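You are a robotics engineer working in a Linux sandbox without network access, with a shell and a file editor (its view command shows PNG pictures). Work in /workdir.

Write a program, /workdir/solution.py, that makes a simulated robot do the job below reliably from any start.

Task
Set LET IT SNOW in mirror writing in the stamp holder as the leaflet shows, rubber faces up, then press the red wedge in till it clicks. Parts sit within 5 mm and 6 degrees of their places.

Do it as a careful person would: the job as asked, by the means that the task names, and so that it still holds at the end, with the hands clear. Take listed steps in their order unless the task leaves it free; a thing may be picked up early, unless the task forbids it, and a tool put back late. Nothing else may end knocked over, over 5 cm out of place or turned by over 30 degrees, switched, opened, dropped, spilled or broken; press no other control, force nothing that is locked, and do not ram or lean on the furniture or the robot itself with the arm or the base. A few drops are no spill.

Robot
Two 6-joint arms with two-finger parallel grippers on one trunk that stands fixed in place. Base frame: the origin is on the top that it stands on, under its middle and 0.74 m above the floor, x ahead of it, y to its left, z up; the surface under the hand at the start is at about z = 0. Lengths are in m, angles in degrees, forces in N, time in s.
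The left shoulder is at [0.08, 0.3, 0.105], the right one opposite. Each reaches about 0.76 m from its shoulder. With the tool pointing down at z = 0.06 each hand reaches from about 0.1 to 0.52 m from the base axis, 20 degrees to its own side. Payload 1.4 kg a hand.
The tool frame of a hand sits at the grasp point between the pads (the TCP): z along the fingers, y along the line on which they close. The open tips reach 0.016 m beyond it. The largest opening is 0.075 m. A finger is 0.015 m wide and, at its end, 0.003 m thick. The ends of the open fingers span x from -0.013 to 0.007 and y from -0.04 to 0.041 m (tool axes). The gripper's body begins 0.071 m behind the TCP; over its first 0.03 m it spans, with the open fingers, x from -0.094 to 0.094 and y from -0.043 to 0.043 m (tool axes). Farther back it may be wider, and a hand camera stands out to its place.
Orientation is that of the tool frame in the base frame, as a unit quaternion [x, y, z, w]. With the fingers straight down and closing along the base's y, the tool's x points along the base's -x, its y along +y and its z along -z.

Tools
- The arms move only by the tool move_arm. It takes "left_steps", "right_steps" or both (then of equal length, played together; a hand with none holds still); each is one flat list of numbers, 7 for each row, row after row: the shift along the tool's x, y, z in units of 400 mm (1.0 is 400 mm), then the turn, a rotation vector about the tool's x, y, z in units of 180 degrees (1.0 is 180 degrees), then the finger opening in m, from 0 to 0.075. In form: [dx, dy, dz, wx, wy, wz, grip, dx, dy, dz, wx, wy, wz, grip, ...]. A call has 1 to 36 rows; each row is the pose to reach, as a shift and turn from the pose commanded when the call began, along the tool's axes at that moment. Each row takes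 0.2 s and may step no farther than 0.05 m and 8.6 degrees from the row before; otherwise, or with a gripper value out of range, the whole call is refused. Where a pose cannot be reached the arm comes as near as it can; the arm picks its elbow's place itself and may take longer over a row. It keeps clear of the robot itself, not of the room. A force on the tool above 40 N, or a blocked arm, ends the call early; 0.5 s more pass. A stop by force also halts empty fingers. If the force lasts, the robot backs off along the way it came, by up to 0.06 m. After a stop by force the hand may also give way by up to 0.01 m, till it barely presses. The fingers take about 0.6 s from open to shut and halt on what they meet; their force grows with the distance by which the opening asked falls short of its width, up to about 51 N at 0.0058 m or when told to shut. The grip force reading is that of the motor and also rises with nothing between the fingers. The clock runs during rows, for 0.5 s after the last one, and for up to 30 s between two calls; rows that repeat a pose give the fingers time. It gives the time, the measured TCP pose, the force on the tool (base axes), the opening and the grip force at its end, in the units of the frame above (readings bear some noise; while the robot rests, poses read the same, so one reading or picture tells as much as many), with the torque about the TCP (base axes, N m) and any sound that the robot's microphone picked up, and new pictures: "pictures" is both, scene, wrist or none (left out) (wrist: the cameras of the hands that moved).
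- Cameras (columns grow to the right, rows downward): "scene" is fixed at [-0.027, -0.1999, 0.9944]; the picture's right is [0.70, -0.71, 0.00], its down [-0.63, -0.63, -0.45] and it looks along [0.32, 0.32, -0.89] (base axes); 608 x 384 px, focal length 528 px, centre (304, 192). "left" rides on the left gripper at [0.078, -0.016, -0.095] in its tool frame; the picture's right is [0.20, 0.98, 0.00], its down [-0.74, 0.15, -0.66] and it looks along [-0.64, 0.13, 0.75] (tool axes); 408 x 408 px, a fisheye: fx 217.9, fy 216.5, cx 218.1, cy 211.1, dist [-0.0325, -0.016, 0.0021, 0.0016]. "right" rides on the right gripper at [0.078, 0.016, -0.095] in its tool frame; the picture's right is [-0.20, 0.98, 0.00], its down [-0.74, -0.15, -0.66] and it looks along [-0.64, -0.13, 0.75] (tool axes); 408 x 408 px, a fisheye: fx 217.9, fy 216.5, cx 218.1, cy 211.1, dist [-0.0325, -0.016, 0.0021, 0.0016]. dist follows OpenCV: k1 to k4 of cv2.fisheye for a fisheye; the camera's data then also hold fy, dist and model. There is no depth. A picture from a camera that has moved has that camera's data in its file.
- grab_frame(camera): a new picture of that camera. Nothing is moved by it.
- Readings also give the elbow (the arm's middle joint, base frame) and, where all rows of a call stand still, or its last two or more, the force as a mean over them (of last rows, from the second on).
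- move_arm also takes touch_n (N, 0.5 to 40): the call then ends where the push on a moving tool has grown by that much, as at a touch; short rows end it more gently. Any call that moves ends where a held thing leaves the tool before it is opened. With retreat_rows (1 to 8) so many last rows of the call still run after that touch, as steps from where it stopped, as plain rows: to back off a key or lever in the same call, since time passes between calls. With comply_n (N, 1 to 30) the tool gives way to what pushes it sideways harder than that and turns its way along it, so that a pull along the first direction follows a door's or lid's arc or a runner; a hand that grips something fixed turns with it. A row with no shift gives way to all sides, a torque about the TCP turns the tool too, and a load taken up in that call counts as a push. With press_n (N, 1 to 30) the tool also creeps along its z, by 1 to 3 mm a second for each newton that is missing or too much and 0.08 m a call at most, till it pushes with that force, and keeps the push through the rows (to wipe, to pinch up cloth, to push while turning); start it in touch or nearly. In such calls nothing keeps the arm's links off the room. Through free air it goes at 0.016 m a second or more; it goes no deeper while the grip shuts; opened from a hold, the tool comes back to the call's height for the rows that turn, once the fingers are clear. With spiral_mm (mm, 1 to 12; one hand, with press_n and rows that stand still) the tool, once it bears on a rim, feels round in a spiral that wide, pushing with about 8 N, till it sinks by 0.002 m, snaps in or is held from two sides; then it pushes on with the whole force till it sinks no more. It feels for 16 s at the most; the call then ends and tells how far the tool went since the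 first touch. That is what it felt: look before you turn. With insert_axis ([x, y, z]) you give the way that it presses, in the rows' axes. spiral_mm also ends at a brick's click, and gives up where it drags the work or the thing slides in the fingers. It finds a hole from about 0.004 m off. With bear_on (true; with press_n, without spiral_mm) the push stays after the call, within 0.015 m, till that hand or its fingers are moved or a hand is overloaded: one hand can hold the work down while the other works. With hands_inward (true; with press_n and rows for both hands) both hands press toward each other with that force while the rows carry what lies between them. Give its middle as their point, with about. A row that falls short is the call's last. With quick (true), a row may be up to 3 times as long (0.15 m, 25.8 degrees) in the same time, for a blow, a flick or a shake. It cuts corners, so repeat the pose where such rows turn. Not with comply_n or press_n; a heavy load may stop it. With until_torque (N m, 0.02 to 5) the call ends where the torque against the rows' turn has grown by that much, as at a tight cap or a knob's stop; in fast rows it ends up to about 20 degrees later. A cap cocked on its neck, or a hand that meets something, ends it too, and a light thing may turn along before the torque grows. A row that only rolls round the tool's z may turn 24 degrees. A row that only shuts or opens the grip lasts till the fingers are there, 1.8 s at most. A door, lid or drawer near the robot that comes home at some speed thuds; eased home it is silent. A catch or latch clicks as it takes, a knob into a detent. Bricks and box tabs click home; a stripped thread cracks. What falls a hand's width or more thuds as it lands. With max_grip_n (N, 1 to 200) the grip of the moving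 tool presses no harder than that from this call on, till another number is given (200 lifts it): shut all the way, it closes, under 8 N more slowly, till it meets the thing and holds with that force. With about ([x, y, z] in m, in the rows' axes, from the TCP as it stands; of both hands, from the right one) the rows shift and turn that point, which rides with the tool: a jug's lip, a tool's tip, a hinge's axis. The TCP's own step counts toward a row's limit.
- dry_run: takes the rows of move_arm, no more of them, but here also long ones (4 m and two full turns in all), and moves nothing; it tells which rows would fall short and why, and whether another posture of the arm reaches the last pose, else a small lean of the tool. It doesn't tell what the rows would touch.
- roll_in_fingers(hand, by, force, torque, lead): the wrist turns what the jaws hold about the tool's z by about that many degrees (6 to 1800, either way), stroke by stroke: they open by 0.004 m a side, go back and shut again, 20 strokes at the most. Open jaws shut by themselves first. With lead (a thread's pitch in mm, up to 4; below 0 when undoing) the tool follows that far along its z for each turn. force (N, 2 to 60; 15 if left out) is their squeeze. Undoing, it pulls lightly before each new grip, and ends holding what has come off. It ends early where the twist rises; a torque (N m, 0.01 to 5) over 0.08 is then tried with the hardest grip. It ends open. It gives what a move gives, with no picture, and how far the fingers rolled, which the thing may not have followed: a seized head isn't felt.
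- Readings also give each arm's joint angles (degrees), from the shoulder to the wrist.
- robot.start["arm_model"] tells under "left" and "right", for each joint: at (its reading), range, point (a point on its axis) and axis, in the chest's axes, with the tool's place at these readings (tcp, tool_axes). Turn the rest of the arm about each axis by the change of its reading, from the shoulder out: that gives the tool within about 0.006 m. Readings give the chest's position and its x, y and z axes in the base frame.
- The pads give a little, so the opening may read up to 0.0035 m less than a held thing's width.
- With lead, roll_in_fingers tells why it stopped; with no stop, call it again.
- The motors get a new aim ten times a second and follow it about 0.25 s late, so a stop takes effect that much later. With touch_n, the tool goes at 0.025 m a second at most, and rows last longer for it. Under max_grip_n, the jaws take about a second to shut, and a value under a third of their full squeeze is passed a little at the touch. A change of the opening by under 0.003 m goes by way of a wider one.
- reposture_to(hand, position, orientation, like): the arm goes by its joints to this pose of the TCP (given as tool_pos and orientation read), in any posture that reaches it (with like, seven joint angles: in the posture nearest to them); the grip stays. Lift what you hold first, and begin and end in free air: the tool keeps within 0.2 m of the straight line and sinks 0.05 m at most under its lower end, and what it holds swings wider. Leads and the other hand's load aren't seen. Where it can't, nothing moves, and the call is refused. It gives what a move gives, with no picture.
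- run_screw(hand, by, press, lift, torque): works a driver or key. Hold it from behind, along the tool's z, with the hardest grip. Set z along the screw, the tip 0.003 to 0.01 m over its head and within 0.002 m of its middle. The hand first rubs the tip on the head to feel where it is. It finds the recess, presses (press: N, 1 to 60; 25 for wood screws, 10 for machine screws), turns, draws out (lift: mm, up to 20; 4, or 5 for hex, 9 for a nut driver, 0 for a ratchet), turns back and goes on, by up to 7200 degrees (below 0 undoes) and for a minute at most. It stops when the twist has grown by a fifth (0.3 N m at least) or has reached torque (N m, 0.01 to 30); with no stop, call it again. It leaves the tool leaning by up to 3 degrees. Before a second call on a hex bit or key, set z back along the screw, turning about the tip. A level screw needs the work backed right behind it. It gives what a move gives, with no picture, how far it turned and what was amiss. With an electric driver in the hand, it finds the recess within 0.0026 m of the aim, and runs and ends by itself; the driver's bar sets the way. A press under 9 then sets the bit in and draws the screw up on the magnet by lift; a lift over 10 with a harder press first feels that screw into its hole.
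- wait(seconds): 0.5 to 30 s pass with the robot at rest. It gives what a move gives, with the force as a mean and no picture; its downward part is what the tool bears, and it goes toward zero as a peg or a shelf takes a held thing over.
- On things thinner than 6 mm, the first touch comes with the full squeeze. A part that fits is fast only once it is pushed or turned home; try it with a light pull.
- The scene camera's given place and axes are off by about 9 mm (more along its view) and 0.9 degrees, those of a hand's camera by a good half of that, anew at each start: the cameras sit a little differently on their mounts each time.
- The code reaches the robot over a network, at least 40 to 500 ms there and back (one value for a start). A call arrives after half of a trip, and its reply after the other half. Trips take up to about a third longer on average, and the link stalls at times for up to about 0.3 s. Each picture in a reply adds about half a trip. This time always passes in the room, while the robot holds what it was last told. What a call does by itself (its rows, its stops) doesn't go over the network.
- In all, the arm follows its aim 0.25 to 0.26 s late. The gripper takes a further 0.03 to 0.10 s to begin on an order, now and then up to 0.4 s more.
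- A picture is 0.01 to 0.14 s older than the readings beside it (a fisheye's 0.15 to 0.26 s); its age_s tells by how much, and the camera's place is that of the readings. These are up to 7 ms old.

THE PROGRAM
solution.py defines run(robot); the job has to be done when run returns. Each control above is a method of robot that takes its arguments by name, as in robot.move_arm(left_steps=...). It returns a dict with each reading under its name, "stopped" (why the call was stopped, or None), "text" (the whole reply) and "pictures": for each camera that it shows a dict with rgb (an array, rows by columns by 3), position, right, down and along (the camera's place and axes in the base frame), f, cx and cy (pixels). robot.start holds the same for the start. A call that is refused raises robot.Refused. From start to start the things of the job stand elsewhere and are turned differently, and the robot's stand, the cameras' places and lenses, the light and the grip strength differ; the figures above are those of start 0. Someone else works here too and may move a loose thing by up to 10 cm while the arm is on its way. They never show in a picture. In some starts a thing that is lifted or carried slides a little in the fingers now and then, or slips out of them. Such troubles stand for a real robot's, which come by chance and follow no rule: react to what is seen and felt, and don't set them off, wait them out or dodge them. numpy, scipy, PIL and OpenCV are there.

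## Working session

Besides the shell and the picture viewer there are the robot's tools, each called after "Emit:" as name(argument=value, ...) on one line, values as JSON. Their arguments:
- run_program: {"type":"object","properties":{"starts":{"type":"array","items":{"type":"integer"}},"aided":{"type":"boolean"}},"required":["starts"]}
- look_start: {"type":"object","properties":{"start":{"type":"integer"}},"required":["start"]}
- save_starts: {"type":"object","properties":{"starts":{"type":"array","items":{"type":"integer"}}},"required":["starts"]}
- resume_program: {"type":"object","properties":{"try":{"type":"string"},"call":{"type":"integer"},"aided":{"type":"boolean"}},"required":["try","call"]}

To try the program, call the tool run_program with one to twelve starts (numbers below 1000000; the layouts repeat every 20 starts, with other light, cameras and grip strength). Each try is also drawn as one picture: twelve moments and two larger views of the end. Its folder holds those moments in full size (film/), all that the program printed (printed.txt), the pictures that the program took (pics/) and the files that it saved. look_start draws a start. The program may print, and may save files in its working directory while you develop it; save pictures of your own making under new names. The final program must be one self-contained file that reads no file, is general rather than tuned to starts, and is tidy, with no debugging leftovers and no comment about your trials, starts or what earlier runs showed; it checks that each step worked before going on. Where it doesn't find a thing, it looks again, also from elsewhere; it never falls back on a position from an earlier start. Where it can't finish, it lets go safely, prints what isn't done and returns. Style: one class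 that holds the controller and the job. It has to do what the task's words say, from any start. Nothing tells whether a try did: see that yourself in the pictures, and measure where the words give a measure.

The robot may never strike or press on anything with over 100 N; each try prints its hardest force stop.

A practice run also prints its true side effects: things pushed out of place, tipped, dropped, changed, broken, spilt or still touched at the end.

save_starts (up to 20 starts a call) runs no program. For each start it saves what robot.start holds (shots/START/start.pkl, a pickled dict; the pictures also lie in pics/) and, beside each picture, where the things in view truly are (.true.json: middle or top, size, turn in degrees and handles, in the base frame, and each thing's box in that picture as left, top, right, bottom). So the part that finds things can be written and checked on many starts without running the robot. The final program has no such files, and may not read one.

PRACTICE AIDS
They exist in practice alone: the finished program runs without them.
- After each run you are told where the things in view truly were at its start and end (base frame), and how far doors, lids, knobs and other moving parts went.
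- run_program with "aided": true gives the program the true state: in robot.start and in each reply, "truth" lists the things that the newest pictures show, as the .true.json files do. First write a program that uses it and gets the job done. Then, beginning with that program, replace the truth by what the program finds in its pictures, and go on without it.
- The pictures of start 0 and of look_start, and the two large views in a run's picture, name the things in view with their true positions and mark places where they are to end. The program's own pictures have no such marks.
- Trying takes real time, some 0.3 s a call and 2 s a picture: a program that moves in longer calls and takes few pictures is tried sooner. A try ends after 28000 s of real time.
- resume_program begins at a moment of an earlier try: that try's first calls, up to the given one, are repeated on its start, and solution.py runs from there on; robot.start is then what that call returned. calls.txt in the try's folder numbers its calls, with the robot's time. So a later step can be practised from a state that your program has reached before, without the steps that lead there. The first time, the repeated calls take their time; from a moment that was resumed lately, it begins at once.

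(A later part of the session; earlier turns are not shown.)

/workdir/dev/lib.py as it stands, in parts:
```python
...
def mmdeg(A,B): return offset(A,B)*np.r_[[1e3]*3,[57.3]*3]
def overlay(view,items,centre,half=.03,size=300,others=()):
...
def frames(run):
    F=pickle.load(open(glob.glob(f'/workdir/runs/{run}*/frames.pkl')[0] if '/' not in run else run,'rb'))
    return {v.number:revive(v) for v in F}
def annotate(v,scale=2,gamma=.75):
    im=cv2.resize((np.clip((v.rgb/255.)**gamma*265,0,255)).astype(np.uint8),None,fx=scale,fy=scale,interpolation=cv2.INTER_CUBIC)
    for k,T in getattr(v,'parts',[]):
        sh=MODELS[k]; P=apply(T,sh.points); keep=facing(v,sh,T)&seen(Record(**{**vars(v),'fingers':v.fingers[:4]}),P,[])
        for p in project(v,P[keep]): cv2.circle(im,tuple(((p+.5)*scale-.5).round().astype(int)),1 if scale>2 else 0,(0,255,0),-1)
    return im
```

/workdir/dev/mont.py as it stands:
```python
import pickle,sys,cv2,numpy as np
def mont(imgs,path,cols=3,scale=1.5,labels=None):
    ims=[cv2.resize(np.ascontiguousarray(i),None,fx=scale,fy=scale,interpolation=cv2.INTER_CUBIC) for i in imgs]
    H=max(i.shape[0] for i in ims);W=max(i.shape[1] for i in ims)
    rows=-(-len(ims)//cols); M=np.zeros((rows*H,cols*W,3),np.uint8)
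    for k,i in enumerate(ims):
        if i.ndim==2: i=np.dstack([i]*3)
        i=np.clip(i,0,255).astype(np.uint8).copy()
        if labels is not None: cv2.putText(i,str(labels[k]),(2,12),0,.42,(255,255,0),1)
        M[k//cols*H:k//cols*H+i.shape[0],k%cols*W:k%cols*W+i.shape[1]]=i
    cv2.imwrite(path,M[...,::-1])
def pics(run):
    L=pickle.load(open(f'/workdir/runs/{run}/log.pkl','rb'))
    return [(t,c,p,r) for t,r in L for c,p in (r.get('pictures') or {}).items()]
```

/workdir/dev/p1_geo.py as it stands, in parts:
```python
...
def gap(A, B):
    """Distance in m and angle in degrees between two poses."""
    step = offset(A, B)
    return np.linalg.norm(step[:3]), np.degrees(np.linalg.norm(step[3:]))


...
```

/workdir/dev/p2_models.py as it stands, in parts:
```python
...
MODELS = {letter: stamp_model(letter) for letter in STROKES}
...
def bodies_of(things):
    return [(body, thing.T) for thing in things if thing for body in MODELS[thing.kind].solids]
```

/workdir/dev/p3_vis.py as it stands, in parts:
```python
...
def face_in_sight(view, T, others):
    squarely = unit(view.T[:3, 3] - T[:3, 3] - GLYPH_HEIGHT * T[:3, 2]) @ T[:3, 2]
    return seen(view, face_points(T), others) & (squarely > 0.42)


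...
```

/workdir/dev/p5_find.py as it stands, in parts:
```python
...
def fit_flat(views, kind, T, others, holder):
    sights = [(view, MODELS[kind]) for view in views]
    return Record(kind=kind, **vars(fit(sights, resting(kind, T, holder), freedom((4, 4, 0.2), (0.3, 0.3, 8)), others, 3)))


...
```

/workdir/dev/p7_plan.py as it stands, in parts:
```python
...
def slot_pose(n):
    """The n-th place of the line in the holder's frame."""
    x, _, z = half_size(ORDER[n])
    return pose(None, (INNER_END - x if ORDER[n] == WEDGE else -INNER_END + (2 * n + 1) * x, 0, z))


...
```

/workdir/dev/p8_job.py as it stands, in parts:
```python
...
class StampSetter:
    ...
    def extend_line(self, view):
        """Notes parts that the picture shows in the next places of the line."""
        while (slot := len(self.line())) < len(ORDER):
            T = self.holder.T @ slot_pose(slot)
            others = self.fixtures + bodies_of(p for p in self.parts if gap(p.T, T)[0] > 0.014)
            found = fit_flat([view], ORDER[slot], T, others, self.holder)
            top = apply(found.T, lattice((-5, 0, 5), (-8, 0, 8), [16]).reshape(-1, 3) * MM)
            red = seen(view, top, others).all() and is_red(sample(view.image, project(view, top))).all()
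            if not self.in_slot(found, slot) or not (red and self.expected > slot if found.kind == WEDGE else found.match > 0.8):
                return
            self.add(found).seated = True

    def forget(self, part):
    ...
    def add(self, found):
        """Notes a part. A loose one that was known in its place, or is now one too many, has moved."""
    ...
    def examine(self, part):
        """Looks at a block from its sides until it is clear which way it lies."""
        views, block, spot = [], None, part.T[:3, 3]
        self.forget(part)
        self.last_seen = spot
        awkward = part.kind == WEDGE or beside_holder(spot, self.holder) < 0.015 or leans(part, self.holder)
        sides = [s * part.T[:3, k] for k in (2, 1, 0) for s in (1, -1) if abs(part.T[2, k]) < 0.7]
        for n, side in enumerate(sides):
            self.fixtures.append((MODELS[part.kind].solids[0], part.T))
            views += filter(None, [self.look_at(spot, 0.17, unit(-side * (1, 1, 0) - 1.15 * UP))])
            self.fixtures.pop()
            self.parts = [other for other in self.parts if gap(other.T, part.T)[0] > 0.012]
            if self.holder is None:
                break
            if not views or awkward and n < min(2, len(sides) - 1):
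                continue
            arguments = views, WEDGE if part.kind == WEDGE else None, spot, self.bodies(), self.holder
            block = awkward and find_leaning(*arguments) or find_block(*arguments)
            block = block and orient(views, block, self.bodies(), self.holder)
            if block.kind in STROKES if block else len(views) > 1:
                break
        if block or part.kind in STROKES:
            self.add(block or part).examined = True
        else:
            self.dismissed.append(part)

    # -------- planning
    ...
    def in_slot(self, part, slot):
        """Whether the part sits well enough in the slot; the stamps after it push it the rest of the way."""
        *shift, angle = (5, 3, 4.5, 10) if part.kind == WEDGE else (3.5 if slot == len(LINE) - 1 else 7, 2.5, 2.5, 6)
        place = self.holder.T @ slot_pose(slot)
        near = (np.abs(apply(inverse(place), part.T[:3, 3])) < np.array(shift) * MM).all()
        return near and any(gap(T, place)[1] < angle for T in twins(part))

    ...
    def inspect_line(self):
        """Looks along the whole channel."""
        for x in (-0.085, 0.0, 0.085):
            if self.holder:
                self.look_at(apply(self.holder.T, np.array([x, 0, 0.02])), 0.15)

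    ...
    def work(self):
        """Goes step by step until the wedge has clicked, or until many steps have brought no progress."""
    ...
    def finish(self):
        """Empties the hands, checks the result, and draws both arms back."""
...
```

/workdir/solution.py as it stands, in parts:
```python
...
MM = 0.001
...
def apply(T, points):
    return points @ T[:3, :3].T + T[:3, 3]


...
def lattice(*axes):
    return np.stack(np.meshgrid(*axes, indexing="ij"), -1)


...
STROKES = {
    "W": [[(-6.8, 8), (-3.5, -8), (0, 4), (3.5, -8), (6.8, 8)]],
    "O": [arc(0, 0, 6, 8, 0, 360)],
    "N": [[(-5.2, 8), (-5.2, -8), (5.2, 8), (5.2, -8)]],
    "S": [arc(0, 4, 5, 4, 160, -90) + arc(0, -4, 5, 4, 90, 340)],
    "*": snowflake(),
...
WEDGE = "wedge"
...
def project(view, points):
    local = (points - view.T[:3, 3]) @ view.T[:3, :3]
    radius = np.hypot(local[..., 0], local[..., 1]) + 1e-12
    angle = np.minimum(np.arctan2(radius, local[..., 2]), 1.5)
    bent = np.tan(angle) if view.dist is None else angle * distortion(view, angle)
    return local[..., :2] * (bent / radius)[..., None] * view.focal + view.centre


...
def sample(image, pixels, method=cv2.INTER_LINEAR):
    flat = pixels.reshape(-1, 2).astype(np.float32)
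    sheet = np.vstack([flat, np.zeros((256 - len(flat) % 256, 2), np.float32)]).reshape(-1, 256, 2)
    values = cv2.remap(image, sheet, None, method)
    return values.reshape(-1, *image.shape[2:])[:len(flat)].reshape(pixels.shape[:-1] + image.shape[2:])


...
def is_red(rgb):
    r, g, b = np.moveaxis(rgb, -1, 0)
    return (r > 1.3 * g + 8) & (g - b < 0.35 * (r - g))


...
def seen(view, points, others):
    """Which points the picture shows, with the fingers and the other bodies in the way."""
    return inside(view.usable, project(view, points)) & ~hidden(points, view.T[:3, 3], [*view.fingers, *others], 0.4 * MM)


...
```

```bash
cd /workdir/dev; cat > h1.py <<'E'
from lib import *
F=frames('032_start4'); v=F[51]
H=[T for k,T in v.parts if k=='holder'][0]
T=H@slot_pose(8)
others=bodies_of([Record(kind=k,T=U) for k,U in v.parts if k!='holder' and gap(U,T)[0]>0.014])
f=fit_flat([v],'T',T,others,Record(kind='holder',T=H))
print({k:x for k,x in vars(f).items() if k!='T'}, mmdeg(f.T,T), face_in_sight(v,f.T,others).mean(), np.linalg.norm(v.T[:3,3]-T[:3,3]))
a=annotate(v,2)
b=overlay(v,[(MODELS['T'],f.T)],T[:3,3],0.04,816)
cv2.imwrite('/workdir/v/a.png',np.hstack([a,b])[...,::-1])
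E
python3 h1.py; cat p3_vis.py
```

```text
{'kind': 'T', 'edges': np.float64(0.41962326535580213), 'match': np.float64(0.8651672319913184), 'count': 46} [-0.39 -0.68 -0.    0.05 -0.02 -2.69] 0.6666666666666666 0.24838069566223264

# ---------------------------------------------------------------- pictures

def make_view(picture):
    """A picture with its camera, prepared for edge search."""
    image = cv2.GaussianBlur(picture["rgb"].astype(np.float32), (0, 0), 0.7)
    gx, gy = cv2.Sobel(image, -1, 1, 0) / 8, cv2.Sobel(image, -1, 0, 1) / 8
    level = cv2.GaussianBlur(image.mean(2), (0, 0), 4) + 40
    tensor = np.dstack([(gx * gx).sum(2), (gx * gy).sum(2), (gy * gy).sum(2)]) / level[..., None] ** 2
    tensor[cv2.erode(is_blue(image).astype(np.uint8), np.ones((5, 5))) > 0] = 0
    axes = Rotation.from_matrix(np.array([picture["right"], picture["down"], picture["along"]]).T)
    view = Record(rgb=picture["rgb"], image=image, tensor=tensor, T=pose(axes.as_matrix(), picture["position"]),
                  focal=np.array([picture["f"], picture.get("fy", picture["f"])]),
                  centre=np.array([picture["cx"], picture["cy"]]), dist=picture.get("dist"), fingers=[])
    view.pixels = lattice(*map(np.arange, image.shape[:2]))[..., ::-1].astype(float)
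    flat = (view.pixels - view.centre) / view.focal
    in_lens = (np.linalg.norm(flat, axis=2) < 0.99) & (flat[..., 1] < 0.4)
    view.usable = cv2.erode((in_lens | (view.dist is None)).astype(np.uint8), None, borderValue=0)
    return view


def distortion(view, angle):
    return 1 + np.polyval([*view.dist[::-1], 0], angle * angle)


def project(view, points):
    local = (points - view.T[:3, 3]) @ view.T[:3, :3]
    radius = np.hypot(local[..., 0], local[..., 1]) + 1e-12
    angle = np.minimum(np.arctan2(radius, local[..., 2]), 1.5)
    bent = np.tan(angle) if view.dist is None else angle * distortion(view, angle)
    return local[..., :2] * (bent / radius)[..., None] * view.focal + view.centre


def rays(view, pixels):
    """Directions of the pixels in the camera's own frame."""
    flat = (pixels - view.centre) / view.focal
    bent = np.linalg.norm(flat, axis=-1) + 1e-12
    angle = np.arctan(bent)
    for _ in range(0 if view.dist is None else 6):
        angle = bent / distortion(view, angle)
    return np.concatenate([flat * (np.sin(angle) / bent)[..., None], np.cos(angle)[..., None]], -1)


def on_plane(T, directions, z):
    """Where rays of a camera at T meet a level plane."""
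    way = directions @ T[:3, :3].T
    return T[:3, 3] + way * (z - T[2, 3]) / np.minimum(way[..., 2:], -1e-3)


def sample(image, pixels, method=cv2.INTER_LINEAR):
    flat = pixels.reshape(-1, 2).astype(np.float32)
    sheet = np.vstack([flat, np.zeros((256 - len(flat) % 256, 2), np.float32)]).reshape(-1, 256, 2)
    values = cv2.remap(image, sheet, None, method)
    return values.reshape(-1, *image.shape[2:])[:len(flat)].reshape(pixels.shape[:-1] + image.shape[2:])


def inside(mask, pixels):
    return sample(mask, pixels, cv2.INTER_NEAREST) > 0


def is_blue(rgb):
    r, g, b = np.moveaxis(rgb, -1, 0)
    return (b > 1.3 * r + 6) & (g > 1.12 * r + 2) & (b > g)


def is_red(rgb):
    r, g, b = np.moveaxis(rgb, -1, 0)
    return (r > 1.3 * g + 8) & (g - b < 0.35 * (r - g))


def is_wood(rgb, warmth=1.17):
    r, g, b = np.moveaxis(rgb, -1, 0)
    return (r > warmth * b + 3) & (g > 1.08 * b + 1) & (r < 1.55 * g)


def edge_strength(view, pixels, normals, method=cv2.INTER_LINEAR):
    G, nx, ny = sample(view.tensor, pixels, method), normals[..., 0], normals[..., 1]
    return np.sqrt(np.maximum(G[..., 0] * nx * nx + 2 * G[..., 1] * nx * ny + G[..., 2] * ny * ny, 0))


def edge_pixels(view, points, tangents):
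    pixels = project(view, points)
    return pixels, unit(project(view, points + 1e-4 * tangents) - pixels)[..., ::-1] * (1, -1)


def seen(view, points, others):
    """Which points the picture shows, with the fingers and the other bodies in the way."""
    return inside(view.usable, project(view, points)) & ~hidden(points, view.T[:3, 3], [*view.fingers, *others], 0.4 * MM)


def facing(view, shape, T):
    """Which edge points of a part are not hidden by the part itself."""
    return ~hidden(apply(T, shape.points), view.T[:3, 3], [(s, T) for s in shape.solids], -0.15 * MM)


def edge_score(view, shape, T, shifts, others=()):
    """How well a part's edges are matched, for each shift of its pose; also how many are in sight."""
    points = apply(T, shape.points)
    keep = facing(view, shape, T) & seen(view, points, others)
    _, normals = edge_pixels(view, points[keep], shape.tangents[keep] @ T[:3, :3].T)
    strength = edge_strength(view, project(view, points[keep] + shifts[:, None]), normals)
    return np.tanh(strength / 0.08).sum(1), keep.sum()


def motion_rows(view, T, points, directions):
    """How far the points move along the given picture directions for a small nudge of T."""
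    pixels = project(view, points)
    pull = np.stack([((project(view, points + 1e-5 * e) - pixels) * directions).sum(1) for e in np.eye(3)], 1) / 1e-5
    return np.c_[pull, np.cross(points - T[:3, 3], pull)]


def edge_terms(view, shape, T, keep, reach):
    """Rows, misses in pixels and weights of the edges found within reach of the model's."""
    points = apply(T, shape.points[keep])
    pixels, normals = edge_pixels(view, points, shape.tangents[keep] @ T[:3, :3].T)
    steps = np.arange(-reach - 1.0, reach + 1.1, 0.5)
    profile = edge_strength(view, pixels[:, None] + steps[:, None] * normals[:, None], normals[:, None], cv2.INTER_CUBIC)
    middle = profile[:, 1:-1]
    peaks = (middle >= profile[:, :-2]) & (middle > profile[:, 2:])
    merit = peaks * np.sqrt(middle) * np.exp(-0.5 * (steps[1:-1] / (0.7 * reach)) ** 2)
    k, i = merit.argmax(1) + 1, np.arange(len(points))
    a, b, c = profile[i, k - 1], profile[i, k], profile[i, k + 1]
    miss = steps[k] + 0.25 * np.clip((c - a) / np.maximum(2 * b - a - c, 1e-9), -1, 1)
    weight = peaks.any(1) * np.clip((b - 0.015) / 0.06, 0, 1) / (1 + (miss / (0.5 * reach)) ** 2) ** 2
    return motion_rows(view, T, points, normals), miss, weight


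def face_points(T):
    return apply(T, np.c_[FACE * MM, np.full(len(FACE), GLYPH_HEIGHT)])


def face_pattern(view, glyph, T):
    """The look of a letter's face from this camera, 0 for ink and 1 for the pad."""
    eye = apply(inverse(T), view.T[:3, 3]) - GLYPH_HEIGHT * UP
    slant = 0.6 * eye[:2] / max(eye[2], 0.3 * np.linalg.norm(eye))
    distance = np.minimum(*[sample(glyph, (FACE + s * slant) * 10 + 160) for s in (1, -1)])
    return np.tanh(distance / (0.4 + 1.0 * np.linalg.norm(eye) / view.focal[0] / MM)) / 2 + 0.5


def face_terms(view, shape, T, keep):
    """Rows and misses that align the letter with the picture, and their correlation."""
    points = face_points(T)[keep]
    pixels = project(view, points)
    around = pixels[:, None] + np.array([(0, 0), (0.5, 0), (-0.5, 0), (0, 0.5), (0, -0.5)])
    grey = np.sqrt(sample(view.image, around, cv2.INTER_CUBIC)[..., :2].sum(2).clip(0))
    pattern = face_pattern(view, shape.glyph, T)[keep]
    shade = np.linalg.qr(np.c_[np.ones(len(points)), FACE[keep]])[0]
    pattern, value = [v - shade @ (shade.T @ v) for v in (pattern, grey[:, 0])]
    gain = np.linalg.norm(pattern) / (np.linalg.norm(value) + 1e-6)
    rows = gain * motion_rows(view, T, points, grey[:, [1, 3]] - grey[:, [2, 4]])
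    rows -= shade @ (shade.T @ rows)
    rows -= np.outer(unit(value), unit(value) @ rows)
    return rows, pattern - gain * value, unit(pattern) @ unit(value)


def face_in_sight(view, T, others):
    squarely = unit(view.T[:3, 3] - T[:3, 3] - GLYPH_HEIGHT * T[:3, 2]) @ T[:3, 2]
    return seen(view, face_points(T), others) & (squarely > 0.42)


def in_the_way(others, views, point, radius):
    """Those of the other bodies that may hide something within radius of the point."""
    if not others:
        return []
    middles = np.array([apply(T, body.middle) for body, T in others]) - point
    near = np.zeros(len(others), bool)
    for view in views:
        way = view.T[:3, 3] - point
        aside = middles - np.outer((middles @ way / (way @ way)).clip(0, 1), way)
        near |= np.linalg.norm(aside, axis=1) < radius + np.array([body.radius for body, _ in others])
    return list(itertools.compress(others, near))


def fit(sights, T, freedom, others=(), reach=4):
    """Refines a pose on pairs of a view and a model. The columns of freedom are the expected nudges."""
    amount, result = np.zeros(freedom.shape[1]), Record(T=T, edges=0.0, match=0.0, count=0)
    others = in_the_way(others, [view for view, _ in sights], T[:3, 3], np.abs(sights[0][1].points).max() * 1.7)
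    for step, reach in enumerate(np.r_[np.geomspace(reach, 1.5, 4), 1.5, 1.5]):
        if step % 3 == 0:
            masks = [(facing(view, shape, T) & seen(view, apply(T, shape.points), others),
                      face_in_sight(view, T, others) & (shape.glyph is not None)) for view, shape in sights]
        terms, support, matches = [], [], []
        for (view, shape), (edges, face) in zip(sights, masks):
            if edges.sum() > 3:
                terms.append(edge_terms(view, shape, T, edges, reach))
                support.append(terms[-1][2])
            if face.mean() > 0.6:
                rows, miss, match = face_terms(view, shape, T, face)
                terms.append((rows, miss, 3 * max(match, 0) ** 2 / (1 + (miss / 0.4) ** 2)))
                matches.append(match)
        if not support:
            return result
        rows, miss, weight = [np.concatenate(t) for t in zip(*terms)]
        rows = rows @ freedom
        change = np.linalg.solve(rows.T @ (rows * weight[:, None]) + np.eye(len(amount)), rows.T @ (weight * miss) - amount)
        amount += change
        T = nudge(T, freedom @ change)
    support = np.concatenate(support)
    return Record(T=T, edges=support.mean(), match=max(matches, default=0.0), count=len(support))


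def freedom(shift, angle, axes=np.eye(3)):
    """Expected shifts in mm along, and turns in degrees about, the given axes."""
    return np.kron(np.eye(2), axes) * np.r_[np.multiply(shift, MM), np.radians(angle)]
```

View /workdir/v/a.png

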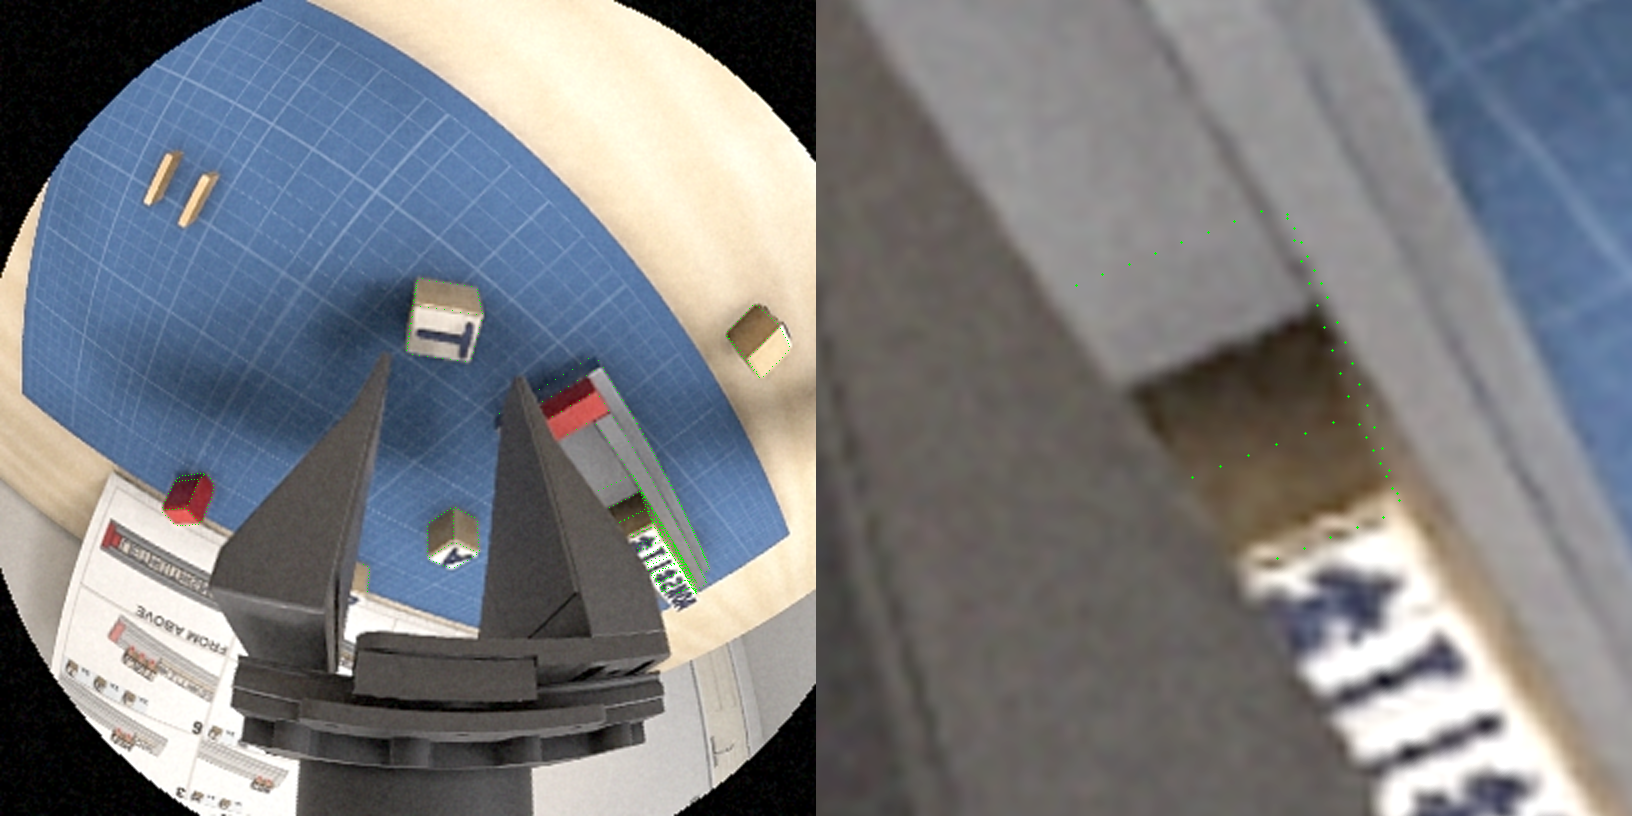

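```bash
cd /workdir/dev; cat p2_models.py; cat g4.py g5.py
```

```text
# ---------------------------------------------------------------- models, in mm about each part's middle

def arc(x, y, rx, ry, start, end):
    angles = np.radians(np.linspace(start, end, 25))
    return list(zip(x + rx * np.cos(angles), y + ry * np.sin(angles)))


def snowflake():
    arm = [[(0, 0), (0, 8.4)], [(-2, 7), (0, 4.9), (2, 7)]]
    return [np.array(line) @ turn("z", a)[:2, :2] for line in arm for a in range(0, 360, 60)]


STROKES = {
    "W": [[(-6.8, 8), (-3.5, -8), (0, 4), (3.5, -8), (6.8, 8)]],
    "O": [arc(0, 0, 6, 8, 0, 360)],
    "N": [[(-5.2, 8), (-5.2, -8), (5.2, 8), (5.2, -8)]],
    "S": [arc(0, 4, 5, 4, 160, -90) + arc(0, -4, 5, 4, 90, 340)],
    "*": snowflake(),
    "T": [[(-6, 8), (6, 8)], [(0, 8), (0, -8)]],
    "I": [[(-3.2, 8), (3.2, 8)], [(0, 8), (0, -8)], [(-3.2, -8), (3.2, -8)]],
    "E": [[(-4.8, 8), (4.8, 8), (4.8, -8), (-4.8, -8)], [(4.8, 0), (-2.6, 0)]],
    "L": [[(4.8, 8), (4.8, -8), (-4.8, -8)]],
    "A": [[(-6, -8), (0, 8), (6, -8)], [(-4, -3), (4, -3)]],
    "H": [[(-4.8, 8), (-4.8, -8)], [(4.8, 8), (4.8, -8)], [(-4.8, 0), (4.8, 0)]],
}
SAME_UPSIDE_DOWN = "ONS*IH"
LINE = "WONS*TI*TEL"
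WEDGE = "wedge"
GLYPH_HEIGHT = 13.8 * MM
FACE = lattice(np.arange(-8.0, 8.1), np.arange(-10.0, 10.1)).reshape(-1, 2)


def glyph_map(letter):
    """Distance in mm from the letter's outline, in tenths of a mm about the face's middle."""
    canvas = np.full((321, 321), 255, np.uint8)
    for line in STROKES[letter]:
        cv2.polylines(canvas, [np.round(np.array(line) * 10 + 160).astype(np.int32)], False, 0)
    return cv2.distanceTransform(canvas, cv2.DIST_L2, 5) / 10 - (0.85 if letter == "*" else 1.4)


def stamp_model(letter, x=9.9, y=11.9, foot=-13.4, top=12.2):
    lines = rim(x, y, top) + rim(x, y, foot) + [[(x, y, foot), (x, y, top)]]
    return model([box((-x, x), (-y, y), (foot, top))], mirrored(lines), 3, letter and glyph_map(letter))


def wedge_model(x=7.8, y=11.8, top=15.6, knee=-8.0, toe=5.0, foot=-15.6):
    side = [(x, y, top), (x, y, knee), (toe, y, foot)]
    lines = rim(x, y, top) + rim(toe, y, foot) + [side[:2], side[1:], rim(x, y, knee)[1]]
    return model([solid(mirrored(side))], mirrored(lines), 3)


def holder_model(x=134.8, y=28.8, foot=-9.8, deck=-0.4, rail=21.9, top=11.8, lip=13.7, stop=121.2):
    solids = [box((-x, x), (-y, y), (foot, deck))]
    for s in (1, -1):
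        solids += [box((-x, x), (s * lip, s * rail), (deck, top)), box((s * stop, s * x), (-rail, rail), (deck, top))]
    lines = rim(x, y, foot) + rim(x, y, deck) + rim(x, rail, top) + rim(stop, lip, top)
    return model(solids, mirrored(lines), 5)


def hand_model(opening, tip=(6.0, 2.6, 16.0), knee=(6.6, 7.4, -11.2), root=(7.0, 20.0, -42.0), heel=(-7.0, 16.0),
               back=(-34.4, -24.0)):
    """The fingers in the tool frame."""
    inner = opening / MM / 2
    front = np.array([tip, knee, root]) + (0, inner, 0)
    back = [(heel[0], inner, heel[1]), (back[0], inner, back[1])]
    face = front * (1, 0, 1) + (0, inner, 0)
    lower = [*front[:2], *face[:2], back[0], (-6, inner + 1.6, 16), (-29, inner, -11), (-29, inner + 5, -11)]
    upper = [*front[1:], face[1], (-29, inner, -11), (-29, inner + 5, -11),
             *lattice((-62, 8), (inner, inner + 23), (-56,)).reshape(-1, 3)]
    lines = [front[:2], front[1:], back, [front[0], face[0]]]
    sides = [(1, 1, 1), (1, -1, 1)]
    return model([solid(np.multiply(part, s)) for part in (lower, upper) for s in sides],
                 [np.multiply(lines, s) for s in sides], 2)


def leaflet_model():
    """The folded leaflet, about the middle of its front foot."""
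    lines = [[(-210, 3), (210, 3)], [(-201.5, 12), (201.5, 12)]]
    lines += [[(x, 12), (x, 130)] for x in (-210, -201.5, -67, 67, 201.5, 210)]
    slope = turn("x", 70)[:, :2].T
    return model([solid([(x, y, z) for x in (-211, 211) for y, z in ((0, 0), (96.5, 265), (193, 0))])], lines @ slope, 8)


MODELS = {letter: stamp_model(letter) for letter in STROKES}
MODELS.update({None: stamp_model(None), WEDGE: wedge_model(), "holder": holder_model(), "leaflet": leaflet_model()})



def bodies_of(things):
    return [(body, thing.T) for thing in things if thing for body in MODELS[thing.kind].solids]
from lib import *
def red_view(view):
    r,g,_=np.moveaxis(view.image,-1,0); red=cv2.GaussianBlur((r-g)/(r+g+20),(0,0),0.6)
    gx,gy=cv2.Sobel(red,-1,1,0)/8,cv2.Sobel(red,-1,0,1)/8
    return red,np.dstack([gx*gx,gx*gy,gy*gy])
def outline_misfit(view,T,others,shape):
    r,g,_=np.moveaxis(view.image,-1,0); red=((r-g)/(r+g+20)).clip(0.05,0.3)
    centre=project(view,T[:3,3]); corners=project(view,apply(T,shape.solids[0].corners)); hull=ConvexHull(corners).equations
    ways=np.c_[np.cos(a:=np.arange(0,2*np.pi,0.06)),np.sin(a)]
    slope=ways@hull[:,:2].T; reach=np.where(slope>0,-(centre@hull[:,:2].T+hull[:,2])/np.maximum(slope,1e-9),np.inf)
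    normals=hull[reach.argmin(1),:2]; px=centre+ways*reach.min(1)[:,None]
    steps=np.arange(-6,6.1,.5)
    prof=sample(red,px[:,None]+steps[:,None]*normals[:,None])
    lo,hi=np.median(prof[:,-3:],1),prof[:,:12].max(1)
    ok=hi-lo>.12
    miss=(((prof-lo[:,None])/(hi-lo+1e-6)[:,None]).clip(0,1)>.5).cumsum(1).argmax(1)*.5-6
    A=np.c_[normals,np.ones(len(px)),np.cross(np.c_[px-centre,0*a],np.c_[normals,0*a])[:,2]/15][ok]; m=miss[ok]; w=np.ones(len(m))
    for _ in range(4):
        res=m-A@np.linalg.solve(A.T@(A*w[:,None])+.5*np.eye(4),A.T@(w*m)); w=1/(1+res**2)
    return np.log1p(res**2).mean() if ok.sum()>50 else np.nan
if __name__=='__main__':
  cases=[]; F=frames('032_start12')
  for n,T in pickle.load(open('/tmp/wd.pkl','rb')): cases.append(('lying',F[n],T))
  for n in (104,105):
    t=[t for t in F[n].truth if t[0]==WEDGE][0][1]; p=[T for k,T in F[n].parts if k==WEDGE][0]; cases.append(('down',F[n],pose(p[:3,:3]@turn('x',180),t[:3,3])))
  for run in ('032_start0','032_start3','032_start9','032_start4','032_start14'):
    k=0
    for v in frames(run).values():
        t=[t for t in v.truth if t[0]==WEDGE]
        if t and t[0][2]<2 and t[0][1][2,3]<.026 and np.linalg.norm(t[0][1][:3,3]-v.T[:3,3])<.21 and seen(v,apply(t[0][1],MODELS[WEDGE].points*1.3),[]).all() and k<5:
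            cases.append(('up',v,t[0][1])); k+=1
  for name,v,T in cases:
    out=[]
    for shape in (MODELS[WEDGE],wedge_model(7.8,11.8,15.7,-8,4.9,-15.8)):
        fs=[fit([(v,shape)],U,freedom((2,2,.3),(.3,.3,4)),[],3) for U in (T,T@pose(turn('y',180)))]
        out+=[f'{fs[0].edges:.2f} {fs[1].edges:.2f}'+(' X' if fs[0].edges<fs[1].edges else '  ')]
    o=[outline_misfit(v,f.T,[],shape) for f in fs]
    side=np.abs(unit(v.T[:3,3]-T[:3,3])@T[:3,:3])
    print(name,v.number,side.round(1),*out,f'outline {o[0]:.2f} {o[1]:.2f}','X' if o[0]>o[1] else '')
from lib import *
F=frames('032_start12'); true=dict(pickle.load(open('/tmp/wd.pkl','rb')))
for ns in ([84,85,86,87],[91,92,93,94],[98,99,100,101]):
  for k in (3,4):
    V=[F[n] for n in ns[:k]]; things=[Record(kind=k,T=T) for k,T in V[0].parts if k!=WEDGE]; holder=[t for t in things if t.kind=='holder'][0]; others=bodies_of(things)
    t0=time.time(); b=find_leaning(V,WEDGE,true[ns[0]][:3,3]+(.005,.005,0),others,holder); o=orient(V,b,others,holder)
    print(ns[:k],mmdeg(o.T,true[ns[0]])[:3],o.T[:3,2]@true[ns[0]][:3,2],round(o.score,2),leans(b,holder),round(time.time()-t0))
```

```bash
cd /workdir/dev; python3 g4.py 2>&1 | cut -c1-60
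```

```text
lying 84 [0.8 0.  0.6] 0.45 0.40   0.51 0.40   outline 0.36 
lying 85 [0.9 0.1 0.5] 0.58 0.53   0.59 0.53   outline 0.47 
lying 86 [0.8 0.6 0.1] 0.77 0.56   0.72 0.49   outline 0.17 
lying 87 [0.7 0.7 0. ] 0.76 0.54   0.76 0.53   outline 0.16 
lying 91 [0.8 0.6 0.1] 0.74 0.51   0.68 0.46   outline 0.16 
lying 92 [0.7 0.7 0. ] 0.76 0.58   0.74 0.54   outline 0.16 
lying 93 [0.8 0.3 0.5] 0.48 0.33   0.44 0.32   outline 0.17 
lying 94 [0.8 0.  0.6] 0.63 0.37   0.65 0.35   outline 0.34 
lying 98 [0.8 0.  0.6] 0.49 0.36   0.49 0.36   outline 0.34 
lying 99 [0.8 0.  0.6] 0.49 0.47   0.50 0.48   outline 0.32 
lying 100 [0.7 0.7 0. ] 0.51 0.39   0.54 0.43   outline 0.28
lying 101 [0.7 0.7 0. ] 0.54 0.39   0.57 0.40   outline 0.17
lying 102 [1.  0.1 0.1] 0.49 0.45   0.48 0.49 X outline 0.13
down 104 [0.9 0.  0.4] 0.71 0.54   0.69 0.52   outline 0.12 
down 105 [0.5 0.1 0.9] 0.63 0.70 X 0.64 0.70 X outline 0.21 
up 7 [0.3 0.  1. ] 0.78 0.54   0.79 0.54   outline 0.23 0.17
up 25 [0.2 0.7 0.7] 0.73 0.37   0.72 0.36   outline 0.08 0.6
up 46 [0.  0.6 0.8] 0.76 0.46   0.75 0.45   outline 0.16 0.3
up 57 [0.7 0.1 0.7] 0.54 0.42   0.53 0.43   outline 0.17 0.3
up 5 [0.2 0.3 0.9] 0.59 0.37   0.59 0.37   outline 0.09 0.36
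up 15 [0.2 0.6 0.8] 0.65 0.33   0.64 0.32   outline 0.12 0.4
up 23 [0.3 0.3 0.9] 0.62 0.38   0.62 0.37   outline 0.19 0.3
up 31 [0.3 0.6 0.8] 0.62 0.35   0.61 0.34   outline 0.15 0.4
up 54 [0.7 0.5 0.5] 0.57 0.32   0.54 0.38   outline 0.22 0.4
up 71 [0.3 0.1 1. ] 0.79 0.50   0.80 0.47   outline 0.15 0.1
up 86 [0.3 0.2 0.9] 0.58 0.36   0.57 0.36   outline 0.13 0.3
up 115 [0.6 0.1 0.8] 0.59 0.40   0.59 0.41   outline 0.17 0.
up 4 [0.1 0.3 1. ] 0.69 0.51   0.68 0.51   outline 0.15 0.32
up 15 [0.3 0.7 0.7] 0.65 0.35   0.64 0.33   outline 0.38 0.6
up 17 [0.2 0.1 1. ] 0.69 0.43   0.71 0.42   outline 0.11 0.1
up 19 [0.3 0.6 0.8] 0.65 0.33   0.64 0.33   outline 0.27 0.6
up 20 [0.3 0.6 0.8] 0.67 0.34   0.66 0.32   outline 0.21 0.5
```

```bash
cd /workdir/dev; cat > ed.py <<'E'
def sub(file,*pairs):
    s=open(file).read()
    for old,new in pairs:
        assert s.count(old)==1,(s.count(old),old)
        s=s.replace(old,new)
    open(file,'w').write(s)
E
python3 - <<'E'
from ed import sub
sub('p8_job.py',
('''            top = apply(found.T, lattice((-5, 0, 5), (-8, 0, 8), [16]).reshape(-1, 3) * MM)
            red = seen(view, top, others).all() and is_red(sample(view.image, project(view, top))).all()
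            if not self.in_slot(found, slot) or not (red and self.expected > slot if found.kind == WEDGE else found.match > 0.8):
                return
''','''            top = apply(found.T, lattice((-5, 0, 5), (-8, 0, 8), [16]).reshape(-1, 3) * MM)
            in_sight = seen(view, top, others).all() and gap(view.T, T)[0] < 0.22
            red = self.expected > slot and is_red(sample(view.image, project(view, top))).all()
            if not (in_sight and self.in_slot(found, slot) and (red if found.kind == WEDGE else found.match > 0.8)):
                return
'''),
('''        if block or part.kind in STROKES:
            self.add(block or part).examined = True
        else:
            self.dismissed.append(part)
''','''        if not block and part.kind not in STROKES:
            return self.dismissed.append(part)
        found = block or part
        self.add(found).examined = True
        if self.parts[-1].kind != found.kind:
            self.inspect_line()
'''))
E
cat > z_run.py <<'E'


def run(robot):
    job = StampSetter(robot)
    try:
        job.work()
    finally:
        job.finish()
E
cat m1.py; cat p[0-9]_*.py t2.py m1.py > ../solution.py; python3 -c "
import ast;ast.parse(open('/workdir/solution.py').read())"
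```

```text
def dev_main(job,spy):
    job.work(); job.finish()
```

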